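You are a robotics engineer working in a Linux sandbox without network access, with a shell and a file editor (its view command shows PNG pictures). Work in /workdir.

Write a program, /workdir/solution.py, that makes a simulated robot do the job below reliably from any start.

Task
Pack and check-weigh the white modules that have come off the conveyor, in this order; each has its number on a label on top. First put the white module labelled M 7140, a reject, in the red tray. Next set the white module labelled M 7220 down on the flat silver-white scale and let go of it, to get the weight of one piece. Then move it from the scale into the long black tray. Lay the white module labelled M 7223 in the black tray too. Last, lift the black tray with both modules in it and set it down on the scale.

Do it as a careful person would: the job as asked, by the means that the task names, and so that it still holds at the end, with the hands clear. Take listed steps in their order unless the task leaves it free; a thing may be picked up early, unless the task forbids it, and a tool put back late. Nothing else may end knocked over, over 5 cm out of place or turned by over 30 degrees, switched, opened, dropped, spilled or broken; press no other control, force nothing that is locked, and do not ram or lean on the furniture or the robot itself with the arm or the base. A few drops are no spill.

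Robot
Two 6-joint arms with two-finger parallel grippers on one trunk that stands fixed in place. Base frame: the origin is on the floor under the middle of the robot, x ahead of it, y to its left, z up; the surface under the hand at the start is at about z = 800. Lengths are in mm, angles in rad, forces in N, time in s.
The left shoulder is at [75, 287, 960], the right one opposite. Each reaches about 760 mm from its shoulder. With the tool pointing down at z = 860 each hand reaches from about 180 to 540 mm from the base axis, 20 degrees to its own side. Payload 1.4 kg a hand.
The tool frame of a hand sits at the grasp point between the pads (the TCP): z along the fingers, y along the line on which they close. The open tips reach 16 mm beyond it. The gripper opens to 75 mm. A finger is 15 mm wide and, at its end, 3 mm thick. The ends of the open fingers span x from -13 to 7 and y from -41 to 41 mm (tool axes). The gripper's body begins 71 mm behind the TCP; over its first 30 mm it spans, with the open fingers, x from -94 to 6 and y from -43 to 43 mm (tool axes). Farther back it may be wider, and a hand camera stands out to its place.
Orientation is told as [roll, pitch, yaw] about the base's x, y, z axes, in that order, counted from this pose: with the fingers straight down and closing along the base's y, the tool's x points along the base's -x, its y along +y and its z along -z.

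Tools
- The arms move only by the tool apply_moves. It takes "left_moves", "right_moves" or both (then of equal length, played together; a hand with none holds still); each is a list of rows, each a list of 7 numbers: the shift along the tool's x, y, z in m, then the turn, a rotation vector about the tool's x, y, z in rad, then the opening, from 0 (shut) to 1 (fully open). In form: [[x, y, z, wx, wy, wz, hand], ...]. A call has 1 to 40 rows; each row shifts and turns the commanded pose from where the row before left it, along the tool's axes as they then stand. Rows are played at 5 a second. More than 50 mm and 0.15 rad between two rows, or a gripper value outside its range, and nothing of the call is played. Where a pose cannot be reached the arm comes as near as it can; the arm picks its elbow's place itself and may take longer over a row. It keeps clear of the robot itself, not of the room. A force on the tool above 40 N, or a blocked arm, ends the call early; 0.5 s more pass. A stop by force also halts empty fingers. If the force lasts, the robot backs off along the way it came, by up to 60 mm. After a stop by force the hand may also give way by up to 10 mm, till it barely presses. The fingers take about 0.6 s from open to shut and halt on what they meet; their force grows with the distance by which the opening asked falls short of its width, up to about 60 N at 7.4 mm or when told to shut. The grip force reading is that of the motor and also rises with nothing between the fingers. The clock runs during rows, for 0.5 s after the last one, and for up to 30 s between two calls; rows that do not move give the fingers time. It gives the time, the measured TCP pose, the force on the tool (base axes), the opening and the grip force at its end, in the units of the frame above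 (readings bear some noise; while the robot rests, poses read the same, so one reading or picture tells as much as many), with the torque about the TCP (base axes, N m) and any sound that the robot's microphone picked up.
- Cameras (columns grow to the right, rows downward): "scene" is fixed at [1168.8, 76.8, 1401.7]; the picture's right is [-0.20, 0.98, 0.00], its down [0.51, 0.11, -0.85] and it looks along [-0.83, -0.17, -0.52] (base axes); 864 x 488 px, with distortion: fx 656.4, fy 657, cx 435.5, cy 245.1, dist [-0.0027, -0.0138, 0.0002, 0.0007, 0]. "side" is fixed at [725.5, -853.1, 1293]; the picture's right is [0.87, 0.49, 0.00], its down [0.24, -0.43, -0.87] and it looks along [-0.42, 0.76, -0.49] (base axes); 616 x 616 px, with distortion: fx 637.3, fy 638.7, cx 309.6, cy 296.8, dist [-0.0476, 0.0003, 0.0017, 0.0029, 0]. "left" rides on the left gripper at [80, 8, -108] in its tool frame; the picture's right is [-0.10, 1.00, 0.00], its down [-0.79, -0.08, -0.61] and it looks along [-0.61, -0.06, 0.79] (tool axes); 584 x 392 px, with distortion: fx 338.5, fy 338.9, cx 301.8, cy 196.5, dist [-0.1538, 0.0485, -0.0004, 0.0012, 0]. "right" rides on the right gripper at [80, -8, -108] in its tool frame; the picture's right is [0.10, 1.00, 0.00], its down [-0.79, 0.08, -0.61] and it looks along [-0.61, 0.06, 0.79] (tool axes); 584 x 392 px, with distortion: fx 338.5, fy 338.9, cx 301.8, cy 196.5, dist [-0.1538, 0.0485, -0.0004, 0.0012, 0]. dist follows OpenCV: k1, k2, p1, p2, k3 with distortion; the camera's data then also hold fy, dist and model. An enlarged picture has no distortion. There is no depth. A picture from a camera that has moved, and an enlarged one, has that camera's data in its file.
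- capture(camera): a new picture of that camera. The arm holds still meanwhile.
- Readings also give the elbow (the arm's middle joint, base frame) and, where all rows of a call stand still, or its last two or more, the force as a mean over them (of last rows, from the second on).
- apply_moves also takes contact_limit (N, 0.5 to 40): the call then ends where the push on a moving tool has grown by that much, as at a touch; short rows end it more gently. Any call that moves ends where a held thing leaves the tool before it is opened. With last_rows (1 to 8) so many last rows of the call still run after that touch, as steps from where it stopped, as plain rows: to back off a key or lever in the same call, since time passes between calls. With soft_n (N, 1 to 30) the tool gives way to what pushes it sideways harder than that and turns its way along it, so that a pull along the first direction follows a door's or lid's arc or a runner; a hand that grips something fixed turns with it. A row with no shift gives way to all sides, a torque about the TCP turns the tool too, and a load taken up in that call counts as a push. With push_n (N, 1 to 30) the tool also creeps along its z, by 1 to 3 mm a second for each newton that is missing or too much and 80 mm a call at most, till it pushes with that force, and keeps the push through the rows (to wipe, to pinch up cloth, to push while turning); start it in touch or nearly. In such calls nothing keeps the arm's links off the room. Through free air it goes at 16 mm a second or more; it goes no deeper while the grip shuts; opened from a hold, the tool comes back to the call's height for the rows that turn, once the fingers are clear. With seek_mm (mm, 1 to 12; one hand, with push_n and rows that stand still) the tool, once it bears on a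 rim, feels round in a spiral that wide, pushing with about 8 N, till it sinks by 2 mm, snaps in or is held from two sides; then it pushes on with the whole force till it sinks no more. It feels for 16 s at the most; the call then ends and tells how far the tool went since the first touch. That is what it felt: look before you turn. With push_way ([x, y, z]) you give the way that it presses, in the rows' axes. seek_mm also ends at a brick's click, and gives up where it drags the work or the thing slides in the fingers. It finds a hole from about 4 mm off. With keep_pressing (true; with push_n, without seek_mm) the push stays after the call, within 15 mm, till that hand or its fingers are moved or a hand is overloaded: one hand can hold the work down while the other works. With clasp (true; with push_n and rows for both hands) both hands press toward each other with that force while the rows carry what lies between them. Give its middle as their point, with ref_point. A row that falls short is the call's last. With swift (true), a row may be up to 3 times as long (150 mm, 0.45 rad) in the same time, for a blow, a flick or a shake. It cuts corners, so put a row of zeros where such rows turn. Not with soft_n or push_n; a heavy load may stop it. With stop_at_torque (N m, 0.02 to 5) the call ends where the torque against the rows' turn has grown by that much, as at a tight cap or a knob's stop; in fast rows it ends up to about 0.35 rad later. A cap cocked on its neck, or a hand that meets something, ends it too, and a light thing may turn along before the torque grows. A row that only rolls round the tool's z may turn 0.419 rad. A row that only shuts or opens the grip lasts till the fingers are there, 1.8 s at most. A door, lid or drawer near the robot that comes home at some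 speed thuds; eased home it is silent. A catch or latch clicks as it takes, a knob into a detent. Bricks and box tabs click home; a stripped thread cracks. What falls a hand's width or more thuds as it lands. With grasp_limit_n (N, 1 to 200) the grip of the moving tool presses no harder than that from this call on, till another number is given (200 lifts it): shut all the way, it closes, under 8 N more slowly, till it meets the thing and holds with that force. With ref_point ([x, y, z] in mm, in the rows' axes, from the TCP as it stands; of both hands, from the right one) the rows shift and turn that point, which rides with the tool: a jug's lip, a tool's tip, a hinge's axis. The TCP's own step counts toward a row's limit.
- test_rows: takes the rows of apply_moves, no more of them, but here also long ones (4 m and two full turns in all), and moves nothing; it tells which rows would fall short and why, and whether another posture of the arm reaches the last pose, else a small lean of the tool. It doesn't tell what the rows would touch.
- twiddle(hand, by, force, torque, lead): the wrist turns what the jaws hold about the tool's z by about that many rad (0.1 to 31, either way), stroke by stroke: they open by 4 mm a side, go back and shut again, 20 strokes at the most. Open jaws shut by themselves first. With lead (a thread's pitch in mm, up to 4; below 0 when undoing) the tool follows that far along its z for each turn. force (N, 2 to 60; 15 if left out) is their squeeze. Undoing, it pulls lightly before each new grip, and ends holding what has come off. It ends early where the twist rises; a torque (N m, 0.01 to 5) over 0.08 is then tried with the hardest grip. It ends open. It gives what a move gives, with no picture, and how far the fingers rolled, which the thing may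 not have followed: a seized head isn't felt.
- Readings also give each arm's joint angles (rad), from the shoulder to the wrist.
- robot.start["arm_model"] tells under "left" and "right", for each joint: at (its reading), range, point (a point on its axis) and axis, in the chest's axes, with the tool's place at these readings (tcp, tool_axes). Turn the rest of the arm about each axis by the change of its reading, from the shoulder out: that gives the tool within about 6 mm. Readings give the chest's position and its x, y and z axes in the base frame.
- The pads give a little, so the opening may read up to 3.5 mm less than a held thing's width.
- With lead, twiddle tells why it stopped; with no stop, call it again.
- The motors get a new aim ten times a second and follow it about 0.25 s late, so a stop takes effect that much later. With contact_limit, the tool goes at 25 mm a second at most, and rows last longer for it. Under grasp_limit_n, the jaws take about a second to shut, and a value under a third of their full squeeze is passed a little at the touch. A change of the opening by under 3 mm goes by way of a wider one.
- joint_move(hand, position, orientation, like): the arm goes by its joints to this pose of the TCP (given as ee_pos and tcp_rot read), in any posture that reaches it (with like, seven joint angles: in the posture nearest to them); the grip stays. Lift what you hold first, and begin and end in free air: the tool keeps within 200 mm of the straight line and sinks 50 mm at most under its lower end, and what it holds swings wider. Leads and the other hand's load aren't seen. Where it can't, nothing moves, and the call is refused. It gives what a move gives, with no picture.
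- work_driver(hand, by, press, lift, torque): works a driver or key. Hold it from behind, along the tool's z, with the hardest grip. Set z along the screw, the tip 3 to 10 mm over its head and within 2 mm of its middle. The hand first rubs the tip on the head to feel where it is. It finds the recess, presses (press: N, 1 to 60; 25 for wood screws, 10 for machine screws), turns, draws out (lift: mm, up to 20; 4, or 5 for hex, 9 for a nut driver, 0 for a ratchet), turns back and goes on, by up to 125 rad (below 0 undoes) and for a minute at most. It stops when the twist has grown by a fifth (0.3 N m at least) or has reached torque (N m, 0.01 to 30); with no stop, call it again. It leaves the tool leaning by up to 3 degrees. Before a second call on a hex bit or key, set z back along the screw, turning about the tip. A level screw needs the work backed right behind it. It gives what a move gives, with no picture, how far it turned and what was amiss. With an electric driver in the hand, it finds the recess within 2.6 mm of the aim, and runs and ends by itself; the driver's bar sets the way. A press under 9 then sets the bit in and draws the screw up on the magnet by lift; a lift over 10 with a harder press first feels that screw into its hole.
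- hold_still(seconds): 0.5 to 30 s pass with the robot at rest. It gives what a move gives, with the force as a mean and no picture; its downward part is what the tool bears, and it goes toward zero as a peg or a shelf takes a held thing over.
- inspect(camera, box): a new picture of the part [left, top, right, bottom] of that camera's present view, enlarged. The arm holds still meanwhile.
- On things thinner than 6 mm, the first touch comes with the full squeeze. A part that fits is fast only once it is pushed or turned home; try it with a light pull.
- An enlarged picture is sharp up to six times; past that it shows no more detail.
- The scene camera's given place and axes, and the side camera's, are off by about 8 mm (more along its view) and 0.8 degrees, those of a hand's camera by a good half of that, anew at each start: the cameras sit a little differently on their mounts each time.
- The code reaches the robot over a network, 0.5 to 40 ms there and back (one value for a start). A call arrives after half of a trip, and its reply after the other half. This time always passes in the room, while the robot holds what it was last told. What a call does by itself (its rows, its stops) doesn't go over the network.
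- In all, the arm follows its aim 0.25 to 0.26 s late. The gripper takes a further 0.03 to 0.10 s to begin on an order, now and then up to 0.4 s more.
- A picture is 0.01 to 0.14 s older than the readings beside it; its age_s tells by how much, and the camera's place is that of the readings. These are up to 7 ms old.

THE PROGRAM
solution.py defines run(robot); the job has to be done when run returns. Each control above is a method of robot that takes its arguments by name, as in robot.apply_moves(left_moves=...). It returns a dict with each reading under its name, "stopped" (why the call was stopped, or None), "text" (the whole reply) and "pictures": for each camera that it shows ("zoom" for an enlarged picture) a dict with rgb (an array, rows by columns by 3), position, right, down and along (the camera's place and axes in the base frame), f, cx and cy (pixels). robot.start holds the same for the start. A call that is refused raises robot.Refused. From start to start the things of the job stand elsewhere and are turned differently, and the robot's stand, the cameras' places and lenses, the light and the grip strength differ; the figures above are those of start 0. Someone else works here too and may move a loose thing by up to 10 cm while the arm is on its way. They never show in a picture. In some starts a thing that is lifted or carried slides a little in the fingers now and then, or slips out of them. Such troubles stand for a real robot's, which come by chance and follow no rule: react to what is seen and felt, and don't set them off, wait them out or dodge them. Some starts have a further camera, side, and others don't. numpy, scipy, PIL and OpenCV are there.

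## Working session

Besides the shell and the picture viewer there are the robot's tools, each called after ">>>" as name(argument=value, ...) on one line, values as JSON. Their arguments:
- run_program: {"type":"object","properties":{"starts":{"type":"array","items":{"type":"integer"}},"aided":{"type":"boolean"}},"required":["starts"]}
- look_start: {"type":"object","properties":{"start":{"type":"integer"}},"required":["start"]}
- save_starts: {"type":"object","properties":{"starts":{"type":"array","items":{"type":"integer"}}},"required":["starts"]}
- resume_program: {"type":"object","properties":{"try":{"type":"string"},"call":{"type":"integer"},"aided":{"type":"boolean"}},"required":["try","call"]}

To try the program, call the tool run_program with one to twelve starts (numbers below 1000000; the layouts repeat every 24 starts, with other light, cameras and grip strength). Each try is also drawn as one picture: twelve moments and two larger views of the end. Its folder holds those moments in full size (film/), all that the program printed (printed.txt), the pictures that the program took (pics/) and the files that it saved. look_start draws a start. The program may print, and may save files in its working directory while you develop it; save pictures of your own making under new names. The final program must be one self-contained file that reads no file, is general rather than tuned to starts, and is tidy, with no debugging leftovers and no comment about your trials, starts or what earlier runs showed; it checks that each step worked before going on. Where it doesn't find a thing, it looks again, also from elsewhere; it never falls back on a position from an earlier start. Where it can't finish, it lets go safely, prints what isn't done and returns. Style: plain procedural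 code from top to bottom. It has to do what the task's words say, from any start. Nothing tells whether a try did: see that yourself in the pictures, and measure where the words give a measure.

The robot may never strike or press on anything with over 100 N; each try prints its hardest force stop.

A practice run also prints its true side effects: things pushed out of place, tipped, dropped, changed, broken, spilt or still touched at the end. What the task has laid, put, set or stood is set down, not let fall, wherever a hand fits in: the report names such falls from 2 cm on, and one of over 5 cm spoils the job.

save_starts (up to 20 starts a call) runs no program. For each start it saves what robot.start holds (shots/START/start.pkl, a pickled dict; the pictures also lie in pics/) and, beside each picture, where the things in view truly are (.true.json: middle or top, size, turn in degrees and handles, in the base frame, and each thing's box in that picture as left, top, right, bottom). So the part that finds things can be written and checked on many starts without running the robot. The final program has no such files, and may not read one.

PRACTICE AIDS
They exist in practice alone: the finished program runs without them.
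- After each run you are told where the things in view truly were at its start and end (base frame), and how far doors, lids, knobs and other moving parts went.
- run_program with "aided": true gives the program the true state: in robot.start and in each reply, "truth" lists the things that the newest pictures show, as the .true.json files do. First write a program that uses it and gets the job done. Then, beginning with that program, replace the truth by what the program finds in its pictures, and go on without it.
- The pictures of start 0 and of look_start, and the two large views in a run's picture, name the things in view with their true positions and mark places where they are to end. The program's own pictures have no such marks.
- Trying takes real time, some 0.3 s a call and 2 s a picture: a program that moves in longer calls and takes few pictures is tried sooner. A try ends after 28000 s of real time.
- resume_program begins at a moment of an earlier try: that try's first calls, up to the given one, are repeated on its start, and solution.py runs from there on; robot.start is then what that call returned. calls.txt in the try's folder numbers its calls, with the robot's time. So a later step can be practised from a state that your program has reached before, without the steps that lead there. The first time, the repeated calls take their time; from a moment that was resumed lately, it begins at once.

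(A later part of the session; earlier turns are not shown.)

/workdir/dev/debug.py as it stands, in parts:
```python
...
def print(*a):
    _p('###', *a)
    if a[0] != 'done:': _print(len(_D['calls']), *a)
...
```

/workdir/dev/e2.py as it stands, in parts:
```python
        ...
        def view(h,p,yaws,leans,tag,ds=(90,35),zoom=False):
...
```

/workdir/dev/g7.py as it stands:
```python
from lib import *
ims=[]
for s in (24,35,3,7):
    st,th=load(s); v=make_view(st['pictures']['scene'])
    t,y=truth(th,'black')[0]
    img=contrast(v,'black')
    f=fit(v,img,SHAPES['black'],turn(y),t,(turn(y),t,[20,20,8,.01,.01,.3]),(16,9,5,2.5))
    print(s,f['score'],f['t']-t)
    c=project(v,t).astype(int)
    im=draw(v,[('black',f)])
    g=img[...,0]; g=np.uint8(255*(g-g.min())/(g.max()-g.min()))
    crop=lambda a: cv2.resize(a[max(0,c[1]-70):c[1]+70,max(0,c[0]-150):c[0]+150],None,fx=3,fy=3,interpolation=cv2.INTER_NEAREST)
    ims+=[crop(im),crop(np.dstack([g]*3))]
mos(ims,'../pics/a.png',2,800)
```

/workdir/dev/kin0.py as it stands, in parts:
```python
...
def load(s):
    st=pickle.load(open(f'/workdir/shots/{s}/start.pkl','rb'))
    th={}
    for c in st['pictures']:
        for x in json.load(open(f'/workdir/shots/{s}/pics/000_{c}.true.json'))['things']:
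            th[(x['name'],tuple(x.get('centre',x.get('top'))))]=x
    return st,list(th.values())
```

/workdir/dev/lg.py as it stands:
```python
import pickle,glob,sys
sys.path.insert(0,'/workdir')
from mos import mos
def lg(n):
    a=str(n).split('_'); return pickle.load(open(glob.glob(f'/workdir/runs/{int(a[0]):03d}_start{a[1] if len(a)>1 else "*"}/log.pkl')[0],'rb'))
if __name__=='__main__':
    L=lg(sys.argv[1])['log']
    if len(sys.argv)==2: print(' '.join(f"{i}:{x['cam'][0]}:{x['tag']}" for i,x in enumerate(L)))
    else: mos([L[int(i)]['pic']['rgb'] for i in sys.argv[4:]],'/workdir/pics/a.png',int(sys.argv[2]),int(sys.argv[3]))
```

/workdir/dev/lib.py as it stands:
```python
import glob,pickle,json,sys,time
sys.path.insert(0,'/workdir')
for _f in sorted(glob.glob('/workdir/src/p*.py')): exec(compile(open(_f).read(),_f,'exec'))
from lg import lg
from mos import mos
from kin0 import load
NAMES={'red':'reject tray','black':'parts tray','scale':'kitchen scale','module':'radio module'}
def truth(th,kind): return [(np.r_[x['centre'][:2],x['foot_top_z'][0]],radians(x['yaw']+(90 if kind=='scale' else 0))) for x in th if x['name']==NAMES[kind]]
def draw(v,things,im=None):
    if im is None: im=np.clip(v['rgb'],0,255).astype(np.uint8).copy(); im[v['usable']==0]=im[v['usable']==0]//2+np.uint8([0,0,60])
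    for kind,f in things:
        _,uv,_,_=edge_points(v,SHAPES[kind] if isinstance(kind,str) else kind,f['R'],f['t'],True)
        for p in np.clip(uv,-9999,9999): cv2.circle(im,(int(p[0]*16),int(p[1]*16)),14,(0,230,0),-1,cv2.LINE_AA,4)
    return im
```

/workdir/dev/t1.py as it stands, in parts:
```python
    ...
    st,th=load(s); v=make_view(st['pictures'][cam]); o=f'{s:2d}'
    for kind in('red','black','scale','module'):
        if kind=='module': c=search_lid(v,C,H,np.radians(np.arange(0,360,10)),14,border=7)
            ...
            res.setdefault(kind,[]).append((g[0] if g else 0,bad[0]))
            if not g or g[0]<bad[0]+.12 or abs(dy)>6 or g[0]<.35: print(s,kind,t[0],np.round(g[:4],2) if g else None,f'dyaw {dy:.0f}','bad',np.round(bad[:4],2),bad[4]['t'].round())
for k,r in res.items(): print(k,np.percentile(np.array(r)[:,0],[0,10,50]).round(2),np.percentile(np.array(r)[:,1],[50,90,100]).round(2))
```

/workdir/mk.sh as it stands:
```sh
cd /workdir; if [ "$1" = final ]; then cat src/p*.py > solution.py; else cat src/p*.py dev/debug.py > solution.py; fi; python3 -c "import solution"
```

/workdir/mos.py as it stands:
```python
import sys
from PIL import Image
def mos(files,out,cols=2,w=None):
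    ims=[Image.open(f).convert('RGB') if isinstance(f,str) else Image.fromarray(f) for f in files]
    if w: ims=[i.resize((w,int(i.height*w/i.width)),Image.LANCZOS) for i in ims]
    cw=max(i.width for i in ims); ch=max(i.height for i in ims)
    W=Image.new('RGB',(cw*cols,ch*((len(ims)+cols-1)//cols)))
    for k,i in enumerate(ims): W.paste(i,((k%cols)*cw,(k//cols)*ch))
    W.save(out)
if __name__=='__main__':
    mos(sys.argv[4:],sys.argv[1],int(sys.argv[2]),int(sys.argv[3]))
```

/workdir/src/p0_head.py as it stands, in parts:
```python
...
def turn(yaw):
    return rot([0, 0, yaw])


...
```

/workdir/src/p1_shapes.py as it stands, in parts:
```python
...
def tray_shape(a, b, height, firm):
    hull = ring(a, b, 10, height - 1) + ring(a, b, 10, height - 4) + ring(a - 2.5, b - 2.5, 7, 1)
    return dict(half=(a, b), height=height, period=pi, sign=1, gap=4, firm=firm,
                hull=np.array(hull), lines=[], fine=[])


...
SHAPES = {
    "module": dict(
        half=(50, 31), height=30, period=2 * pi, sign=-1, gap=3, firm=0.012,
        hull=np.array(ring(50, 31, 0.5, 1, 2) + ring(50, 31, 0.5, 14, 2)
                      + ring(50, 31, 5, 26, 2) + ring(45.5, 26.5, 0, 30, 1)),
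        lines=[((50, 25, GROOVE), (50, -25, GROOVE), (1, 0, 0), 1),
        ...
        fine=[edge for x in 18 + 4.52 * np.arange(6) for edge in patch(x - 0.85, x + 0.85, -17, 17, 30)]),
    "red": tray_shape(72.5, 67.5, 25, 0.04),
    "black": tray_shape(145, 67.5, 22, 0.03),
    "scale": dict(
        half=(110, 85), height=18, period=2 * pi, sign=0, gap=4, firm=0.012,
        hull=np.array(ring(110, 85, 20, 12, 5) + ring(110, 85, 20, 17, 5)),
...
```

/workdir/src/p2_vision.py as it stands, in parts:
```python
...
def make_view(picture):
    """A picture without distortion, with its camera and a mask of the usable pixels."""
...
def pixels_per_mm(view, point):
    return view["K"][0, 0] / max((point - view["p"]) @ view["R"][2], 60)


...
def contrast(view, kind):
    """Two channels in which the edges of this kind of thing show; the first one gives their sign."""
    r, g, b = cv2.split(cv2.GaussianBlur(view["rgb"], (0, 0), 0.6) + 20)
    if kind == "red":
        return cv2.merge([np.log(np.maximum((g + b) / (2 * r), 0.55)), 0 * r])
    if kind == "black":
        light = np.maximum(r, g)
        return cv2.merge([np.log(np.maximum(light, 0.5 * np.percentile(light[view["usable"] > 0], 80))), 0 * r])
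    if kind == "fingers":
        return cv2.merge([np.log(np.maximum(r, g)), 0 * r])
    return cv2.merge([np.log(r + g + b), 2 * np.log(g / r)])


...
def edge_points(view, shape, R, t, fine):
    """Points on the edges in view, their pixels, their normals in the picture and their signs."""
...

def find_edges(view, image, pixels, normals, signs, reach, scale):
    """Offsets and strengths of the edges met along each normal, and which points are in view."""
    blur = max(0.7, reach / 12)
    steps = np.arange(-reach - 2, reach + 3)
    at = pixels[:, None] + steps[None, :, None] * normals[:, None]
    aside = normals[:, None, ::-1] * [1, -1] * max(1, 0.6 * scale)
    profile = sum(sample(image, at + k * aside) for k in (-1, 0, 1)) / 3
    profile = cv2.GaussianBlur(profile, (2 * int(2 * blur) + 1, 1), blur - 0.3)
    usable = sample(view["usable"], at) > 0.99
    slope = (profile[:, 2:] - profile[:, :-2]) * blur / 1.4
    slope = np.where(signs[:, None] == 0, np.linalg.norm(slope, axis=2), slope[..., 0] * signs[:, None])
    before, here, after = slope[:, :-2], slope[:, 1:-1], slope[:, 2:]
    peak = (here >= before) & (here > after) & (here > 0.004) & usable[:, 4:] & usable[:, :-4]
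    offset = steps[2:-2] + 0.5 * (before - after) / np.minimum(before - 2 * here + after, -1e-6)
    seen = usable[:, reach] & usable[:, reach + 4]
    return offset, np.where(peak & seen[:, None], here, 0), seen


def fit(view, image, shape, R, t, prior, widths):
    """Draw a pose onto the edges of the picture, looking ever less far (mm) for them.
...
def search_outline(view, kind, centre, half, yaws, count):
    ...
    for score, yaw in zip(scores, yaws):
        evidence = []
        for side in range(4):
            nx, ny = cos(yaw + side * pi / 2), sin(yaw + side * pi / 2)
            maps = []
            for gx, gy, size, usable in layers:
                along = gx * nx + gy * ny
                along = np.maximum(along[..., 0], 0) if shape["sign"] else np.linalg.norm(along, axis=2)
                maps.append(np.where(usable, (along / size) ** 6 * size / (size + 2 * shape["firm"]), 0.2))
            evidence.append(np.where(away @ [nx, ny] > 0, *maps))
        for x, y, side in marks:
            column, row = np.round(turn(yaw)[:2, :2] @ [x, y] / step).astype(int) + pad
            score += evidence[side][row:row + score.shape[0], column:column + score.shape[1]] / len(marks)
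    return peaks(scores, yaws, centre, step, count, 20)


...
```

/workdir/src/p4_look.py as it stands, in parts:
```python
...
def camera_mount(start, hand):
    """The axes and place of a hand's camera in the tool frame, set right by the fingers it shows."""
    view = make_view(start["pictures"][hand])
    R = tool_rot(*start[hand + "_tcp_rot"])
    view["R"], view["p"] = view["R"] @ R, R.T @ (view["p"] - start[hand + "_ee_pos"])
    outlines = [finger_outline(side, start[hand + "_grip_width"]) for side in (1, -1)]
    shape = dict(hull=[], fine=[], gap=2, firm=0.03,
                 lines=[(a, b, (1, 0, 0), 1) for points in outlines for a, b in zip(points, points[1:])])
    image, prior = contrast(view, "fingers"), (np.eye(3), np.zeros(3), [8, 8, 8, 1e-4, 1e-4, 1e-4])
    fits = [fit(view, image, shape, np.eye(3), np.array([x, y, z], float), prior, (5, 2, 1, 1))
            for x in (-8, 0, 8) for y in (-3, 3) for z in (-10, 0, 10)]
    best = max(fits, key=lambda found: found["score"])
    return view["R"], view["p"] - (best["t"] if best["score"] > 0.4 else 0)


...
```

View /workdir/pics/a.png

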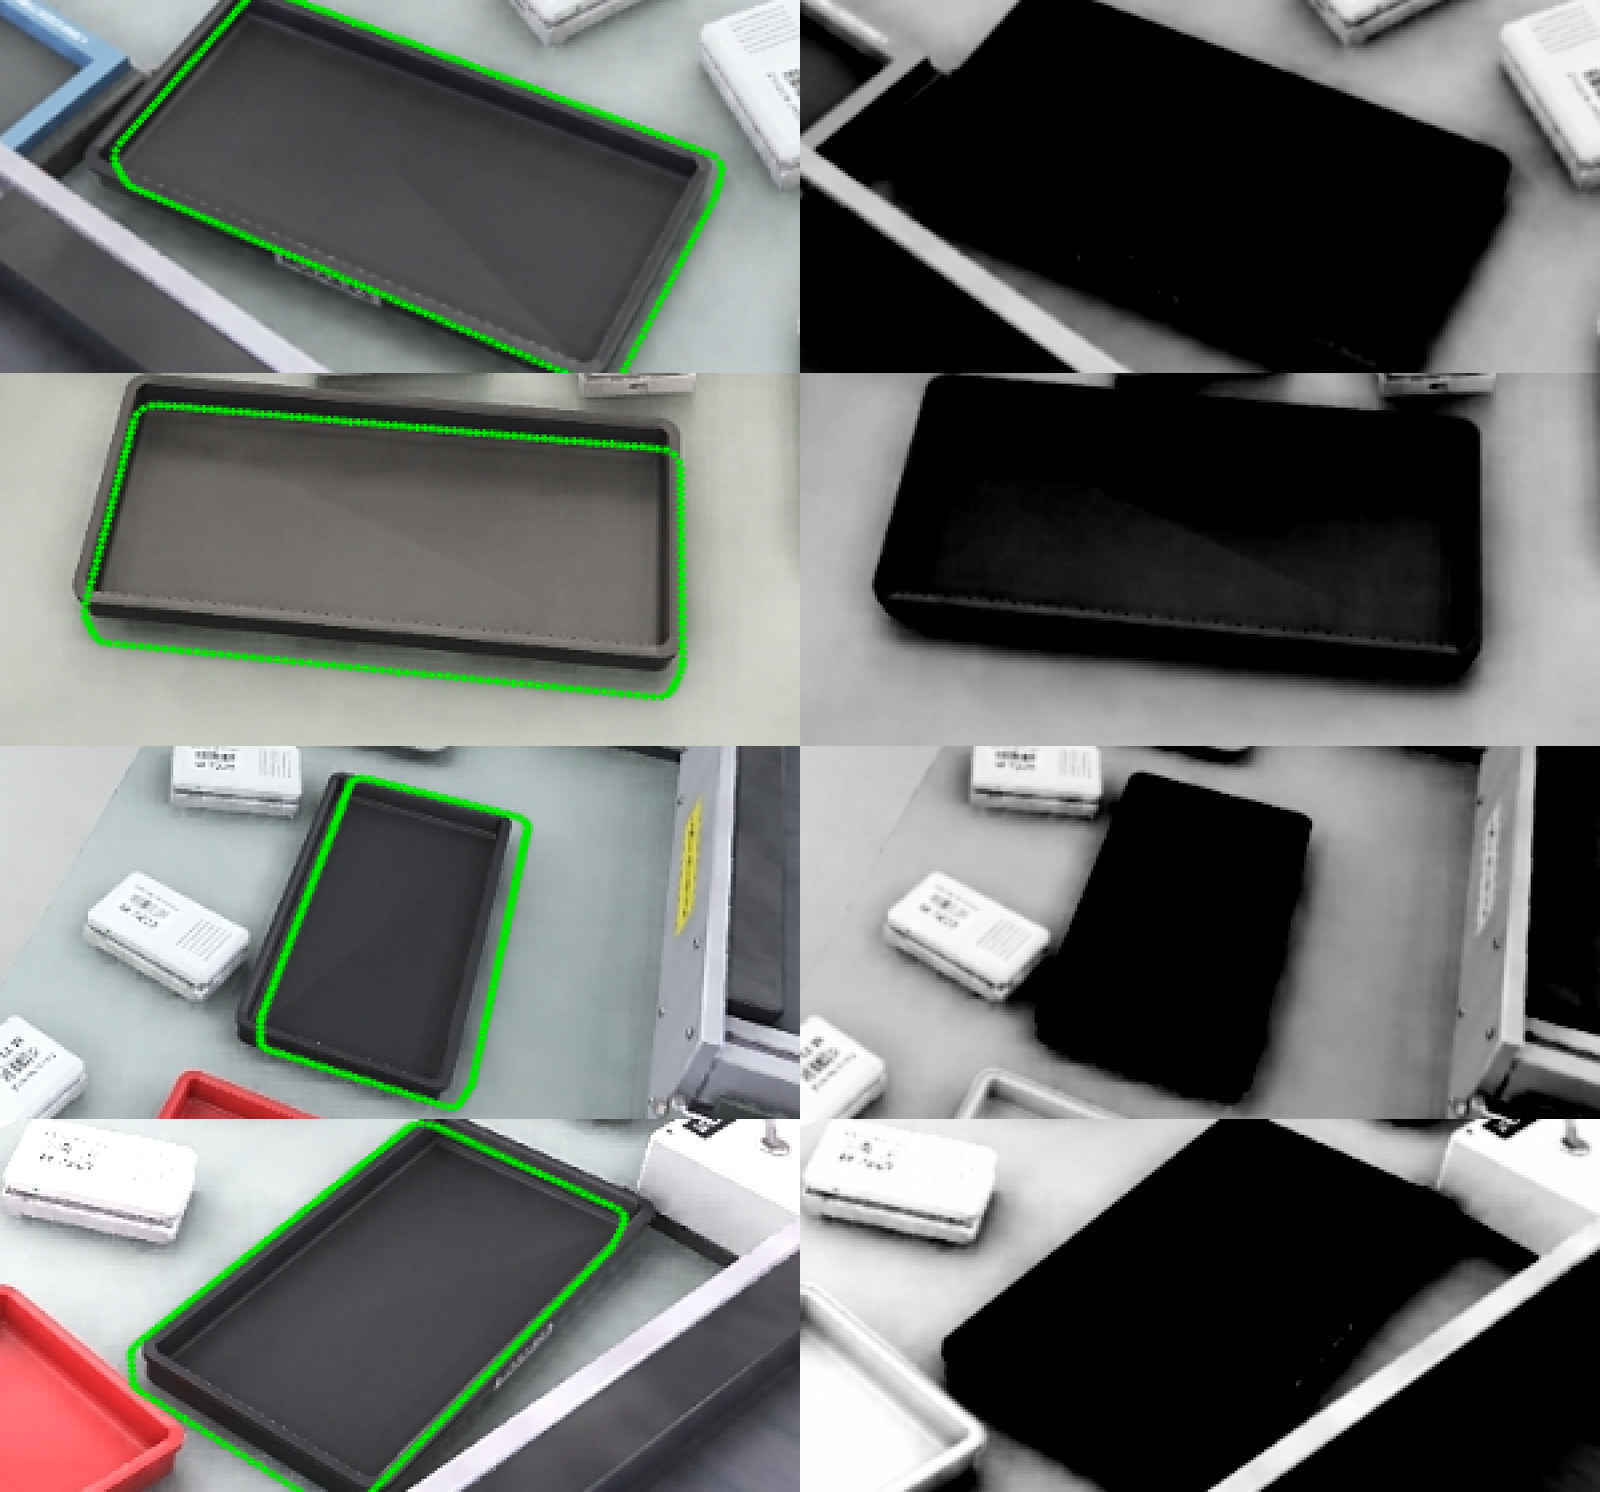

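```bash
cd /workdir && python3 - <<'E'
import re
s=open('src/p2_vision.py').read()
s=s.replace('''    if kind == "red":
        return cv2.merge([np.log(np.maximum((g + b) / (2 * r), 0.55)), 0 * r])
    if kind == "black":
        light = np.maximum(r, g)
        return cv2.merge([np.log(np.maximum(light, 0.5 * np.percentile(light[view["usable"] > 0], 80))), 0 * r])
    if kind == "fingers":
        return cv2.merge([np.log(np.maximum(r, g)), 0 * r])
''','''    if kind == "red":
        return cv2.merge([np.log((g + b) / (2 * r) + 0.5), 0 * r])
    if kind in ("black", "fingers"):
        return cv2.merge([np.log(np.maximum(r, g) + (50 if kind == "black" else 0)), 0 * r])
''')
s=s.replace('''def find_edges(view, image, pixels, normals, signs, reach, scale):
    """Offsets and strengths of the edges met along each normal, and which points are in view."""
    blur = max(0.7, reach / 12)
''','''def find_edges(view, image, pixels, normals, signs, reach, scale, rim):
    """Offsets and strengths of the edges met along each normal, and which points are in view.

    An edge with a stronger one up to rim mm beyond it is the inner side of a rim and does not count.
    """
    blur, rim = max(0.7, reach / 12), int(rim * scale)
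    reach += rim
''')
s=s.replace('''    offset = steps[2:-2]''','''    peak &= here >= cv2.dilate(here, np.ones((1, rim + 1), np.uint8), anchor=(0, 0))
    offset = steps[2:-2]''')
s=s.replace("signs, reach, scale)\n        if seen","signs, reach, scale, shape[\"rim\"])\n        if seen")
open('src/p2_vision.py','w').write(s)
s=open('src/p1_shapes.py').read()
s=s.replace("sign=1, gap=4, firm=firm,","sign=1, gap=4, firm=firm, rim=9,").replace("gap=3, firm=0.012,","gap=3, firm=0.012, rim=0,").replace("gap=4, firm=0.012,","gap=4, firm=0.012, rim=0,")
s=s.replace("22, 0.03)","22, 0.04)").replace("25, 0.04)","25, 0.025)")
open('src/p1_shapes.py','w').write(s)
s=open('src/p4_look.py').read()
s=s.replace("gap=2, firm=0.03,","gap=2, firm=0.03, rim=0,")
open('src/p4_look.py','w').write(s)
E
cd dev; python3 g7.py; sed -i "s/for kind in('red','black','scale','module'):/for kind in sys.argv[2:]:/; s/abs(dy)>6/abs(dy)>6 and kind!='red'/" t1.py;  (python3 t3.py black > /tmp/a.txt 2>&1 & python3 t1.py scene red black > /tmp/b.txt 2>&1; wait); cat /tmp/a.txt /tmp/b.txt
```

```text
24 0.4660846743706883 [-4.12442577  1.49431062  1.65977084]
35 0.3455818523437689 [ 0.43559094 -5.86144694  5.46243525]
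3 0.5944055862300792 [-13.86977418  -5.16041158   0.48130226]
7 0.5239303899633113 [ 2.41369766 -5.8523414   9.7114042 ]
6_7 16 slot 90 r 0.54 s 0.64 seen 0.55 other 0.40 [ 1. 10. 20.] [ 3.7 -0.2] -3.2  0.8s
6_7 17 slot 45 r 0.44 s 0.57 seen 0.43 other 0.44 [-7.  8. 21.] [ 3.8 -0.8] -2.9  1.0s
6_7 20 rim 110 r 0.67 s 0.77 seen 0.62 other 0.55 [ 5.  2. 19.] [2.5 0.4] -2.4  0.7s
6_7 21 rim 30 r 0.56 s 0.66 seen 0.56 other 0.53 [-1. 27. 18.] [2.6 2.8] -2.4  0.8s
6_7 28 slot 90 r 0.52 s 0.61 seen 0.56 other 0.31 [ 4. -3. 11.] [ 0.6 -2.7] 0.6  0.8s
6_7 29 slot 45 r 0.52 s 0.65 seen 0.49 other 0.29 [ 3. -1.  8.] [ 0.1 -2.9] 0.3  0.7s
6_7 32 rim 110 r 0.57 s 0.61 seen 0.80 other 0.34 [ 1.  1. 15.] [-0.1 -1.8] -0.4  0.7s
6_7 33 rim 30 r 0.53 s 0.71 seen 0.37 other 0.53 [-0. -3. 12.] [-0.9 -1.1] -0.4  0.8s
6_20 16 slot 90 r 0.59 s 0.73 seen 0.49 other 0.52 [ 3. -0. -5.] [-0.1 -0.4] 0.7  0.8s
6_20 17 slot 45 r 0.55 s 0.72 seen 0.40 other 0.52 [-2. -5. -0.] [-0.2 -0.2] 0.6  0.8s
6_20 20 rim 110 r 0.56 s 0.62 seen 0.71 other 0.47 [-6. -6.  4.] [-1.2  0.4] 0.4  0.7s
6_20 21 rim 30 r 0.59 s 0.73 seen 0.50 other 0.51 [-4. -6.  5.] [-0.5  0.5] 0.6  0.8s
6_20 25 slot 90 r 0.60 s 0.70 seen 0.58 other 0.48 [  3. -10.  11.] [-2.1  0.4] -2.3  0.7s
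6_20 26 slot 45 r 0.53 s 0.65 seen 0.53 other 0.46 [-6. -9. 16.] [-2.2  0.3] -1.9  0.8s
6_20 29 rim 110 r 0.40 s 0.44 seen 0.74 other 0.36 [ 24. -79.  40.] [-3.5 -0.7] -0.7  0.7s
6_20 30 rim 30 r 0.44 s 0.53 seen 0.55 other 0.40 [  1. -60.  21.] [-2.9 -0. ] -0.8  0.7s
6_11 16 slot 90 r 0.60 s 0.70 seen 0.61 other 0.43 [ 9.  6. 14.] [-0.  -3.4] -1.2  0.7s
6_11 17 slot 45 r 0.56 s 0.71 seen 0.45 other 0.50 [ 2.  9. 18.] [-0.3  0.3] -2.0  0.7s
6_11 20 rim 110 r 0.66 s 0.78 seen 0.59 other 0.52 [ 4.  2. 19.] [-0.1 -2.3] -0.3  0.6s
6_11 21 rim 30 r 0.58 s 0.72 seen 0.49 other 0.55 [-4. -3. 12.] [-0.1 -1. ] -0.1  0.7s
6_11 28 slot 90 r 0.59 s 0.72 seen 0.53 other 0.44 [ 2. -9. 15.] [-1.4 -2.5] -0.1  0.7s
6_11 29 slot 45 r 0.58 s 0.77 seen 0.39 other 0.38 [ -3. -10.  19.] [-1.1  0.5] 0.4  0.7s
6_11 32 rim 110 r 0.67 s 0.77 seen 0.64 other 0.49 [ 1. -8. 19.] [-2.1 -2.1] -1.2  0.6s
6_11 33 rim 30 r 0.36 s 0.47 seen 0.42 other 0.27 [ -3. -71. -13.] [-1.7 -0.8] -0.8  0.7s
5 28 slotL hover r 0.50 s 0.73 seen 0.29 other 0.41 [  7. -10.  18.] [-2.   0.3] 2.0  0.7s
5 29 slotL above r 0.44 s 0.59 seen 0.37 other 0.43 [ 1. -8. 18.] [-1.7 -0.2] 3.3  0.7s
5 31 slotL after r 0.54 s 0.61 seen 0.67 other 0.43 [ 12. -16.  16.] [-2.2 -0.8] 2.0  0.6s
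5 39 slotR hover r 0.43 s 0.58 seen 0.36 other 0.41 [ 18. -55.  -1.] [0.  2.2] 0.9  0.7s
5 40 slotR above r 0.45 s 0.72 seen 0.21 other 0.42 [1. 2. 4.] [-0.7 -0.4] -0.6  0.7s
5 42 slotR after r 0.49 s 0.60 seen 0.51 other 0.49 [23.  5. -7.] [-0.8 -0.7] 0.3  0.7s
5 44 rim hover r 0.60 s 0.72 seen 0.57 other 0.53 [ 1. -3. 12.] [-2.2 -2.3] 1.9  0.7s
5 45 rim near r 0.45 s 0.57 seen 0.47 other 0.44 [ -4. -44.  -9.] [-1.7 -0.3] 1.7  0.8s
5 46 rim at r 0.48 s 0.72 seen 0.26 other 0.45 [-3. 63. 19.] [0.7 0.3] 1.5  0.9s
0 black [566. -34. 800.] [0.47 0.47 1.   0.41] dyaw -1 bad [0.46 0.72 1.   0.39] [742.  14. 800.]
7 black [563. 100. 800.] [0.53 0.53 1.   0.47] dyaw -0 bad [0.42 0.45 1.   0.33] [743. 239. 800.]
15 black [ 533. -107.  800.] [0.37 0.37 1.   0.44] dyaw 0 bad [0.26 0.26 1.   0.29] [615. -23. 800.]
17 black [577.   7. 800.] [0.45 0.49 1.   0.46] dyaw 0 bad [0.5  0.76 1.   0.38] [750. -89. 800.]
21 black [651. 140. 800.] [0.47 0.47 1.   0.31] dyaw -1 bad [0.35 0.35 1.   0.29] [291. -57. 800.]
24 black [566. -34. 800.] [0.35 0.35 1.   0.53] dyaw -0 bad [0.47 0.65 1.   0.37] [755. -61. 800.]
31 black [563. 100. 800.] [0.48 0.48 1.   0.48] dyaw -0 bad [0.47 0.63 1.   0.39] [716. -87. 800.]
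32 black [619.  22. 800.] [0.44 0.45 1.   0.42] dyaw -1 bad [0.43 0.54 1.   0.39] [740. -72. 800.]
red [0.45 0.53 0.59] [0.   0.   0.38]
black [0.35 0.43 0.55] [0.33 0.45 0.5 ]
```

```bash
cd /workdir/dev && sed -i 's/crop=lambda a: .*/crop=lambda a: cv2.resize(a[max(0,c[1]-90):c[1]+90,max(0,c[0]-150):c[0]+150],None,fx=3,fy=3,interpolation=cv2.INTER_NEAREST)/; s/im=draw(v,\[(.black.,f)\])/im=np.uint8(v["rgb"].clip(0,255)); P=edge_points(v,SHAPES["black"],f["R"],f["t"],True)[1]/; s/ims+=.*/im=crop(im); [cv2.circle(im,(int((p[0]-max(0,c[0]-150))*3+1.5),int((p[1]-max(0,c[1]-90))*3+1.5)),1,(0,255,0),-1) for p in P]; ims+=[im]/' g7.py && python3 g7.py
```

```text
24 0.4660846743706883 [-4.12442577  1.49431062  1.65977084]
35 0.3455818523437689 [ 0.43559094 -5.86144694  5.46243525]
3 0.5944055862300792 [-13.86977418  -5.16041158   0.48130226]
7 0.5239303899633113 [ 2.41369766 -5.8523414   9.7114042 ]
```

View /workdir/pics/a.png

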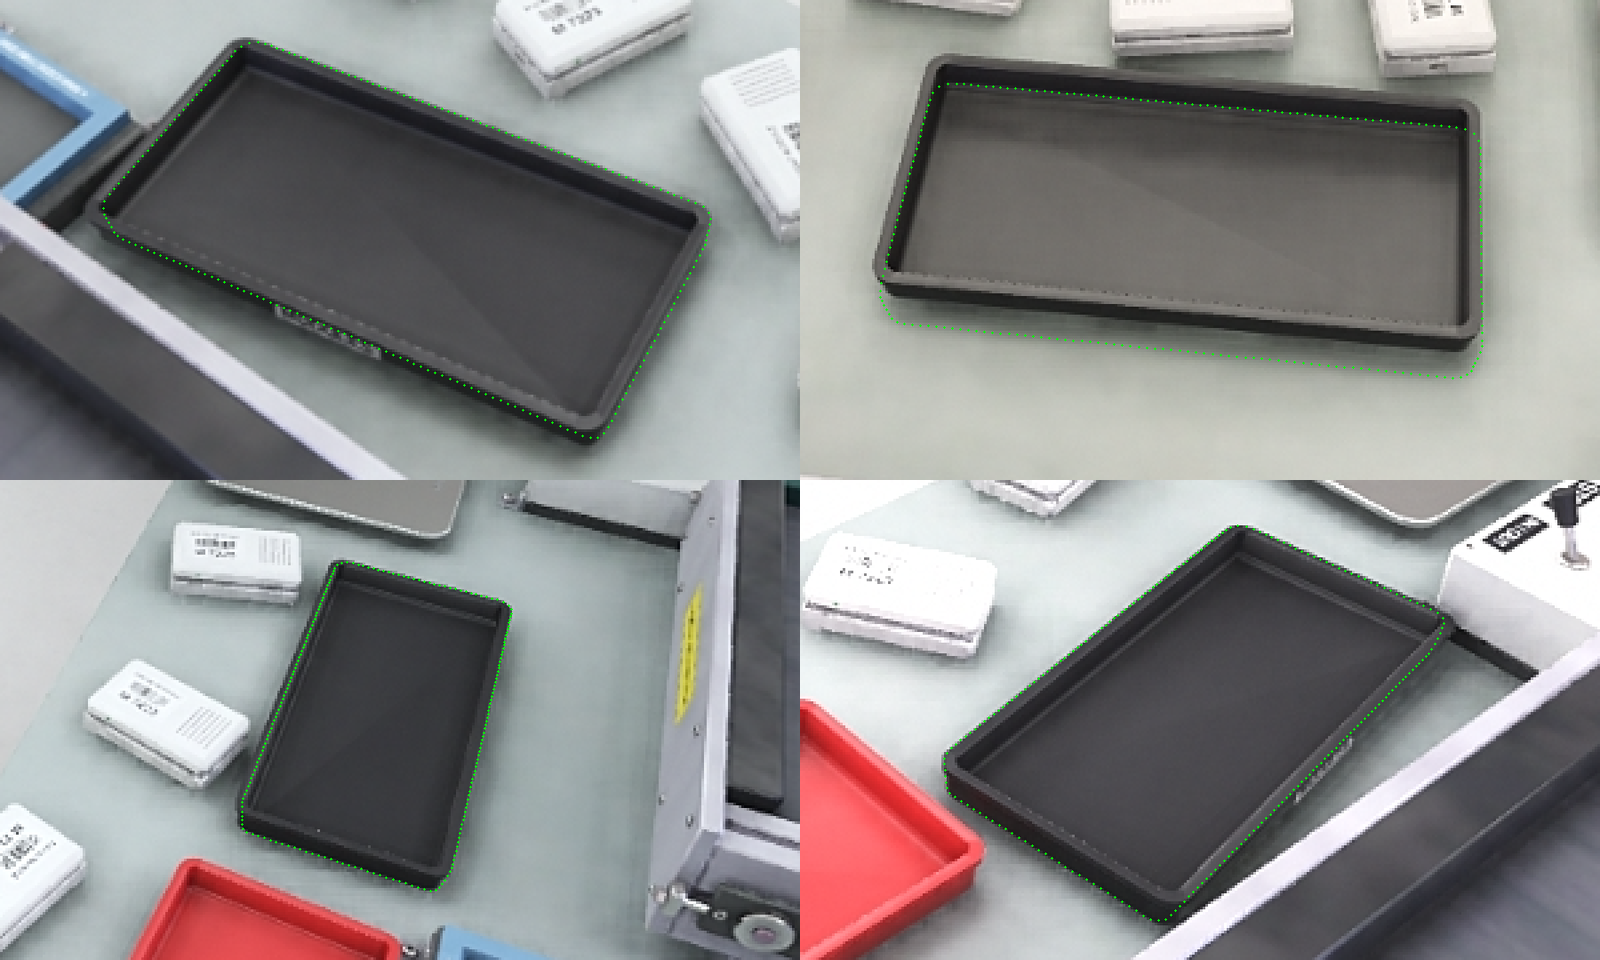

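```bash
cd /workdir/dev && cat > g8.py <<'E'
from lib import *
st,th=load(35); v=make_view(st['pictures']['scene'])
t,y=truth(th,'black')[0]
img=contrast(v,'black'); sh=SHAPES['black']
R=turn(y); T=t
for w in (16,9,5,2.5):
    f=fit(v,img,sh,R,T,(turn(y),t,[20,20,8,.01,.01,.3]),(w,)); R,T=f['R'],f['t']; print(w,(T-t).round(1),f['score'])
scale=pixels_per_mm(v,t); print(scale)
P,px,nr,sg=edge_points(v,sh,turn(y),t,False)
o,s,seen=find_edges(v,img,px,nr,sg,int(16*scale),scale,9)
for i in range(0,len(P),12): print(P[i].round(),[(round(float(a),1),round(float(b),3)) for a,b in zip(o[i],s[i]) if b>0])
E
python3 g8.py
```

```text
16 [-2.8 -6.   3. ] 0.33679993745280185
9 [-1.  -5.9  4.4] 0.3364287709296587
5 [ 0.3 -5.9  5.4] 0.3463394588873671
2.5 [ 0.4 -5.9  5.5] 0.3455818523437689
0.7320142857279446
[144.  60.  21.] [(0.6, 0.103), (17.1, 0.008)]
[118.  65.   1.] [(-12.2, 0.127), (-4.9, 0.075), (4.9, 0.013), (9.7, 0.009), (16.2, 0.006)]
[70. 65.  1.] [(-11.9, 0.182), (-1.7, 0.07), (13.9, 0.01)]
[22. 65.  1.] [(-11.6, 0.125), (-7.7, 0.073), (-3.9, 0.07), (15.8, 0.008)]
[-26.  65.   1.] [(-11.3, 0.213), (-1.5, 0.059), (16.8, 0.008)]
[-74.  65.   1.] [(-11.1, 0.174), (-1.0, 0.059), (10.4, 0.012)]
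[-122.   65.    1.] [(-10.9, 0.188), (-2.7, 0.063), (14.3, 0.006)]
[-145.   56.   21.] [(-9.9, 0.195), (1.5, 0.013), (7.0, 0.012), (16.1, 0.007)]
[-145.    8.   21.] [(-8.7, 0.167), (-3.8, 0.113), (0.3, 0.029), (10.1, 0.011), (14.9, 0.004)]
[-145.  -40.   21.] [(-8.0, 0.193), (-3.4, 0.125), (0.9, 0.019), (5.4, 0.017), (10.0, 0.011)]
[-117.  -68.   21.] [(-3.9, 0.01), (8.3, 0.166)]
[-69. -68.  21.] [(-3.3, 0.007), (12.7, 0.175), (16.7, 0.02)]
[-22. -68.  21.] [(9.0, 0.18), (12.0, 0.095)]
[ 26. -68.  21.] [(9.0, 0.193)]
[ 73. -68.  21.] [(-2.8, 0.008), (13.1, 0.216)]
[121. -68.  21.] [(-10.1, 0.008), (9.3, 0.18), (13.1, 0.169)]
[145. -36.  21.] [(5.0, 0.231), (9.6, 0.141)]
[145.  12.  21.] [(5.6, 0.207), (10.2, 0.151), (16.8, 0.015)]
```

```bash
cd /workdir && python3 - <<'E'
s=open('src/p2_vision.py').read()
s=s.replace('''    before, here, after = slope''','''    if rim:
        slope = cv2.morphologyEx(np.maximum(slope, 0), cv2.MORPH_TOPHAT, np.ones((1, 2 * int(4 + 2 * blur) - 1)))
    before, here, after = slope''')
s=s.replace('''    peak &= here >= cv2.dilate(here, np.ones((1, rim + 1), np.uint8), anchor=(0, 0))
''','''    beyond = cv2.dilate(here * peak, np.ones((1, rim + 1)), anchor=(1, 0), borderValue=0) if rim else 0
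''')
s=s.replace("cv2.dilate(here * peak, np.ones((1, rim + 1)), anchor=(1, 0), borderValue=0) if rim else 0","cv2.dilate(here * peak, np.uint8([[0] + [1] * rim]), anchor=(0, 0)) if rim else 0\n    peak &= beyond < 0.5 * here")
open('src/p2_vision.py','w').write(s)
E
sed -n '/^def find_edges/,/^def fit/p' src/p2_vision.py; cd dev; python3 g8.py; python3 g7.py; (python3 t3.py black > /tmp/a.txt 2>&1 & python3 t1.py scene red black > /tmp/b.txt 2>&1; wait); cat /tmp/a.txt /tmp/b.txt
```

```text
def find_edges(view, image, pixels, normals, signs, reach, scale, rim):
    """Offsets and strengths of the edges met along each normal, and which points are in view.

    An edge with a stronger one up to rim mm beyond it is the inner side of a rim and does not count.
    """
    blur, rim = max(0.7, reach / 12), int(rim * scale)
    reach += rim
    steps = np.arange(-reach - 2, reach + 3)
    at = pixels[:, None] + steps[None, :, None] * normals[:, None]
    aside = normals[:, None, ::-1] * [1, -1] * max(1, 0.6 * scale)
    profile = sum(sample(image, at + k * aside) for k in (-1, 0, 1)) / 3
    profile = cv2.GaussianBlur(profile, (2 * int(2 * blur) + 1, 1), blur - 0.3)
    usable = sample(view["usable"], at) > 0.99
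    slope = (profile[:, 2:] - profile[:, :-2]) * blur / 1.4
    slope = np.where(signs[:, None] == 0, np.linalg.norm(slope, axis=2), slope[..., 0] * signs[:, None])
    if rim:
        slope = cv2.morphologyEx(np.maximum(slope, 0), cv2.MORPH_TOPHAT, np.ones((1, 2 * int(4 + 2 * blur) - 1)))
    before, here, after = slope[:, :-2], slope[:, 1:-1], slope[:, 2:]
    peak = (here >= before) & (here > after) & (here > 0.004) & usable[:, 4:] & usable[:, :-4]
    beyond = cv2.dilate(here * peak, np.uint8([[0] + [1] * rim]), anchor=(0, 0)) if rim else 0
    peak &= beyond < 0.5 * here
    offset = steps[2:-2] + 0.5 * (before - after) / np.minimum(before - 2 * here + after, -1e-6)
    seen = usable[:, reach] & usable[:, reach + 4]
    return offset, np.where(peak & seen[:, None], here, 0), seen


def fit(view, image, shape, R, t, prior, widths):
16 [-13.7 -10.3   5. ] 0.4127687234537837
9 [-10.7  -9.7  10.4] 0.4191881360043434
5 [-5.8 -8.1 19.3] 0.572259193970368
2.5 [-5.5 -7.8 20. ] 0.5835658860956037
0.7320142857279446
[144.  60.  21.] [(0.6, 0.063), (17.1, 0.004)]
[118.  65.   1.] [(-12.2, 0.077), (-4.9, 0.024)]
[70. 65.  1.] [(-11.9, 0.159), (-1.7, 0.046)]
[22. 65.  1.] [(-11.6, 0.061), (-3.9, 0.005), (15.8, 0.005)]
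[-26.  65.   1.] [(-11.3, 0.198), (-1.5, 0.039)]
[-74.  65.   1.] [(-11.1, 0.132), (-1.0, 0.016)]
[-122.   65.    1.] [(-10.9, 0.15), (-2.7, 0.026)]
[-145.   56.   21.] [(-9.9, 0.147), (7.0, 0.005), (16.1, 0.005)]
[-145.    8.   21.] [(-3.8, 0.082), (0.3, 0.007)]
[-145.  -40.   21.] [(-3.4, 0.106)]
[-117.  -68.   21.] [(-4.0, 0.01), (8.3, 0.135)]
[-69. -68.  21.] [(-3.1, 0.007), (12.7, 0.14)]
[-22. -68.  21.] [(9.0, 0.15), (12.0, 0.064)]
[ 26. -68.  21.] [(9.0, 0.193)]
[ 73. -68.  21.] [(-3.0, 0.008), (13.1, 0.179)]
[121. -68.  21.] [(-10.1, 0.008), (13.1, 0.128)]
[145. -36.  21.] [(5.0, 0.163), (9.6, 0.073)]
[145.  12.  21.] [(10.2, 0.104)]
24 0.41139273339855215 [-1.36302646 -7.71426276  3.27248893]
35 0.5835658860956037 [-5.45616871 -7.78413354 19.95886352]
3 0.5470144444548423 [-13.99976148  -5.76932218   1.07578974]
7 0.5109731056237173 [ 2.5256003  -5.84953601  9.86268595]
6_7 16 slot 90 r 0.52 s 0.62 seen 0.55 other 0.48 [ 1. 10. 20.] [ 3.7 -0.2] -3.1  0.8s
6_7 17 slot 45 r 0.48 s 0.60 seen 0.48 other 0.43 [ 2.  8. 18.] [ 3.5 -0.2] -3.2  1.0s
6_7 20 rim 110 r 0.66 s 0.76 seen 0.62 other 0.56 [ 5.  2. 19.] [2.6 0.4] -2.4  0.8s
6_7 21 rim 30 r 0.54 s 0.64 seen 0.56 other 0.52 [-1. 27. 18.] [2.6 2.7] -2.4  0.8s
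6_7 28 slot 90 r 0.48 s 0.57 seen 0.57 other 0.28 [ 4. -3. 11.] [ 0.5 -2.7] 0.6  0.8s
6_7 29 slot 45 r 0.49 s 0.60 seen 0.49 other 0.28 [ 3. -1.  8.] [ 0.1 -2.8] 0.3  0.8s
6_7 32 rim 110 r 0.54 s 0.57 seen 0.79 other 0.39 [ 1.  1. 15.] [-0.1 -1.8] -0.4  0.7s
6_7 33 rim 30 r 0.51 s 0.69 seen 0.37 other 0.51 [-0. -3. 12.] [-0.9 -1.1] -0.4  0.9s
6_20 16 slot 90 r 0.55 s 0.68 seen 0.49 other 0.49 [-2. -6. -0.] [-0.2 -0.1] 0.6  0.9s
6_20 17 slot 45 r 0.50 s 0.66 seen 0.40 other 0.47 [-2. -4.  0.] [-0.3 -0. ] 0.6  0.9s
6_20 20 rim 110 r 0.51 s 0.56 seen 0.71 other 0.44 [-6. -6.  4.] [-1.2  0.4] 0.4  0.8s
6_20 21 rim 30 r 0.57 s 0.70 seen 0.50 other 0.49 [-4. -6.  5.] [-0.5  0.5] 0.6  0.8s
6_20 25 slot 90 r 0.56 s 0.66 seen 0.58 other 0.48 [  3. -10.  11.] [-2.1  0.4] -2.2  0.8s
6_20 26 slot 45 r 0.51 s 0.62 seen 0.53 other 0.43 [-6. -9. 16.] [-2.2  0.3] -2.0  0.9s
6_20 29 rim 110 r 0.35 s 0.39 seen 0.74 other 0.31 [ 24. -79.  40.] [-3.5 -0.7] -0.7  0.8s
6_20 30 rim 30 r 0.40 s 0.47 seen 0.55 other 0.35 [  1. -60.  21.] [-2.9 -0. ] -0.8  0.8s
6_11 16 slot 90 r 0.58 s 0.67 seen 0.62 other 0.39 [10.  6. 13.] [ 0.1 -3.8] -1.0  0.8s
6_11 17 slot 45 r 0.53 s 0.68 seen 0.44 other 0.47 [ 2.  9. 19.] [-0.3  0.5] -2.0  0.9s
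6_11 20 rim 110 r 0.65 s 0.77 seen 0.59 other 0.53 [ 4.  3. 19.] [-0.1 -2.5] -0.3  0.8s
6_11 21 rim 30 r 0.55 s 0.68 seen 0.49 other 0.52 [-4. -3. 12.] [-0.1 -1. ] -0.1  0.8s
6_11 28 slot 90 r 0.60 s 0.72 seen 0.54 other 0.44 [ 3. -8. 14.] [-1.8 -3.2] -0.6  0.8s
6_11 29 slot 45 r 0.57 s 0.75 seen 0.39 other 0.49 [ -3. -10.  19.] [-1.1  0.5] 0.4  0.9s
6_11 32 rim 110 r 0.65 s 0.74 seen 0.63 other 0.51 [ 1. -9. 19.] [-1.9 -2.2] -1.1  0.8s
6_11 33 rim 30 r 0.35 s 0.47 seen 0.38 other 0.33 [-5. -4. 15.] [-2.1 -0.4] -0.8  0.9s
5 28 slotL hover r 0.45 s 0.66 seen 0.29 other 0.38 [ 9. -9. 17.] [-2.3 -0.3] 1.6  0.9s
5 29 slotL above r 0.42 s 0.57 seen 0.37 other 0.40 [ 1. -8. 18.] [-1.7 -0.3] 3.2  0.9s
5 31 slotL after r 0.48 s 0.54 seen 0.67 other 0.40 [ 14. -15.  15.] [-2.4 -1.3] 1.7  0.8s
5 39 slotR hover r 0.40 s 0.54 seen 0.36 other 0.38 [ 18. -55.  -1.] [0.1 2.2] 0.9  0.8s
5 40 slotR above r 0.42 s 0.68 seen 0.21 other 0.39 [1. 2. 4.] [-0.7 -0.4] -0.6  0.9s
5 42 slotR after r 0.47 s 0.63 seen 0.38 other 0.45 [ -4. -43.  14.] [-0.2  2.3] 1.3  0.8s
5 44 rim hover r 0.58 s 0.68 seen 0.57 other 0.50 [ 1. -3. 12.] [-2.2 -2.3] 1.9  0.8s
5 45 rim near r 0.43 s 0.54 seen 0.48 other 0.42 [-1. -6. 14.] [-2.3  0.4] 1.8  0.9s
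5 46 rim at r 0.45 s 0.69 seen 0.25 other 0.42 [-3. 64. 19.] [0.8 0.2] 1.5  1.0s
0 black [566. -34. 800.] [0.38 0.38 1.   0.41] dyaw -1 bad [0.46 0.64 1.   0.36] [706. -15. 800.]
7 black [563. 100. 800.] [0.51 0.51 1.   0.47] dyaw -0 bad [0.4  0.44 1.   0.33] [743. 239. 800.]
11 black [548.  30. 800.] [0.39 0.39 1.   0.56] dyaw 1 bad [0.28 0.28 1.   0.32] [543. 100. 800.]
14 black [630.  79. 800.] [0.41 0.41 1.   0.45] dyaw 0 bad [0.32 0.32 1.   0.33] [275. 124. 800.]
17 black [577.   7. 800.] [0.44 0.47 1.   0.32] dyaw 0 bad [0.49 0.76 1.   0.38] [750. -89. 800.]
21 black [651. 140. 800.] [0.46 0.46 1.   0.31] dyaw -1 bad [0.35 0.35 1.   0.29] [291. -57. 800.]
24 black [566. -34. 800.] [0.4  0.4  1.   0.53] dyaw -0 bad [0.46 0.64 1.   0.37] [755. -61. 800.]
31 black [563. 100. 800.] [0.44 0.44 1.   0.48] dyaw -0 bad [0.46 0.63 1.   0.39] [716. -87. 800.]
32 black [619.  22. 800.] [0.42 0.43 1.   0.42] dyaw -1 bad [0.42 0.51 1.   0.37] [ 739. -101.  800.]
34 black [616.  31. 800.] [0.49 0.49 1.   0.32] dyaw -0 bad [0.39 0.39 1.   0.31] [745. -91. 800.]
35 black [548.  30. 800.] [0.47 0.47 1.   0.61] dyaw -1 bad [0.35 0.35 1.   0.35] [532.  93. 800.]
red [0.43 0.48 0.57] [0.   0.   0.38]
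black [0.38 0.4  0.5 ] [0.3  0.43 0.49]
```

```bash
cd /workdir && sed -i 's/22, 0.04)/22, 0.025)/; s/25, 0.025)/25, 0.015)/' src/p1_shapes.py && sed -i 's/size \/ (size + 2 \* shape\["firm"\])/size \/ (size + 2.5 * shape["firm"])/' src/p2_vision.py && cd dev && (python3 t1.py side red black > /tmp/a.txt 2>&1 & python3 t1.py scene red black > /tmp/b.txt 2>&1; wait); tail -n 22 /tmp/a.txt; cat /tmp/b.txt; cd ..; sh mk.sh
```

```text
6 black [580. -85. 800.] [0.34 0.39 0.86 0.4 ] dyaw -2 bad [0 0 0 0] [0. 0. 0.]
10 black [616.  31. 800.] [0.35 0.35 1.   0.32] dyaw 0 bad [0.41 0.47 1.   0.3 ] [ 703. -252.  800.]
15 black [ 533. -107.  800.] [0.42 0.42 1.   0.48] dyaw 1 bad [0.48 0.54 1.   0.36] [664. 142. 800.]
22 black [530.  56. 800.] [0.53 0.53 1.   0.38] dyaw 0 bad [0.48 0.48 1.   0.35] [521. 120. 800.]
25 black [586. -67. 800.] [0.43 0.55 0.79 0.61] dyaw 1 bad [0.35 0.39 0.91 0.36] [ 590. -145.  800.]
26 red [ 564. -292.  800.] [0.44 0.44 1.   0.48] dyaw 2 bad [0.61 0.61 1.   0.53] [ 608. -341.  800.]
29 black [643. -25. 800.] [0.55 0.55 1.   0.33] dyaw 0 bad [0.43 0.47 1.   0.35] [761.  53. 800.]
31 black [563. 100. 800.] [0.51 0.51 1.   0.42] dyaw -0 bad [0.41 0.41 1.   0.33] [690.  51. 800.]
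33 black [608. -31. 800.] [0.51 0.51 1.   0.36] dyaw 1 bad [0.52 0.65 1.   0.38] [664. 217. 800.]
35 black [548.  30. 800.] [0.61 0.61 1.   0.41] dyaw 0 bad [0.49 0.49 1.   0.33] [550. 106. 800.]
36 black [580.  62. 800.] [0.53 0.53 1.   0.45] dyaw -0 bad [0.49 0.49 1.   0.39] [ 330. -579.  800.]
39 red [ 504. -350.  800.] [0.56 0.56 1.   0.38] dyaw -0 bad [0.48 0.48 1.   0.43] [ 487. -425.  800.]
39 black [ 533. -107.  800.] [0.49 0.49 1.   0.42] dyaw -1 bad [0.55 0.55 1.   0.39] [ 514. -170.  800.]
red [0.44 0.55 0.7 ] [0.   0.39 0.61]
black [0.34 0.48 0.63] [0.39 0.5  0.55]
0 black [566. -34. 800.] [0.47 0.47 1.   0.45] dyaw -1 bad [0.5  0.7  1.   0.38] [706. -15. 800.]
17 black [577.   7. 800.] [0.49 0.52 1.   0.5 ] dyaw 0 bad [0.53 0.82 1.   0.4 ] [750. -89. 800.]
24 black [566. -34. 800.] [0.47 0.47 1.   0.45] dyaw -0 bad [0.5  0.69 1.   0.4 ] [755. -61. 800.]
31 black [563. 100. 800.] [0.49 0.49 1.   0.52] dyaw -0 bad [0.5  0.68 1.   0.42] [716. -87. 800.]
32 black [619.  22. 800.] [0.46 0.47 1.   0.45] dyaw -1 bad [0.46 0.56 1.   0.39] [ 739. -101.  800.]
red [0.48 0.53 0.64] [0.   0.   0.43]
black [0.41 0.45 0.56] [0.34 0.48 0.53]
```

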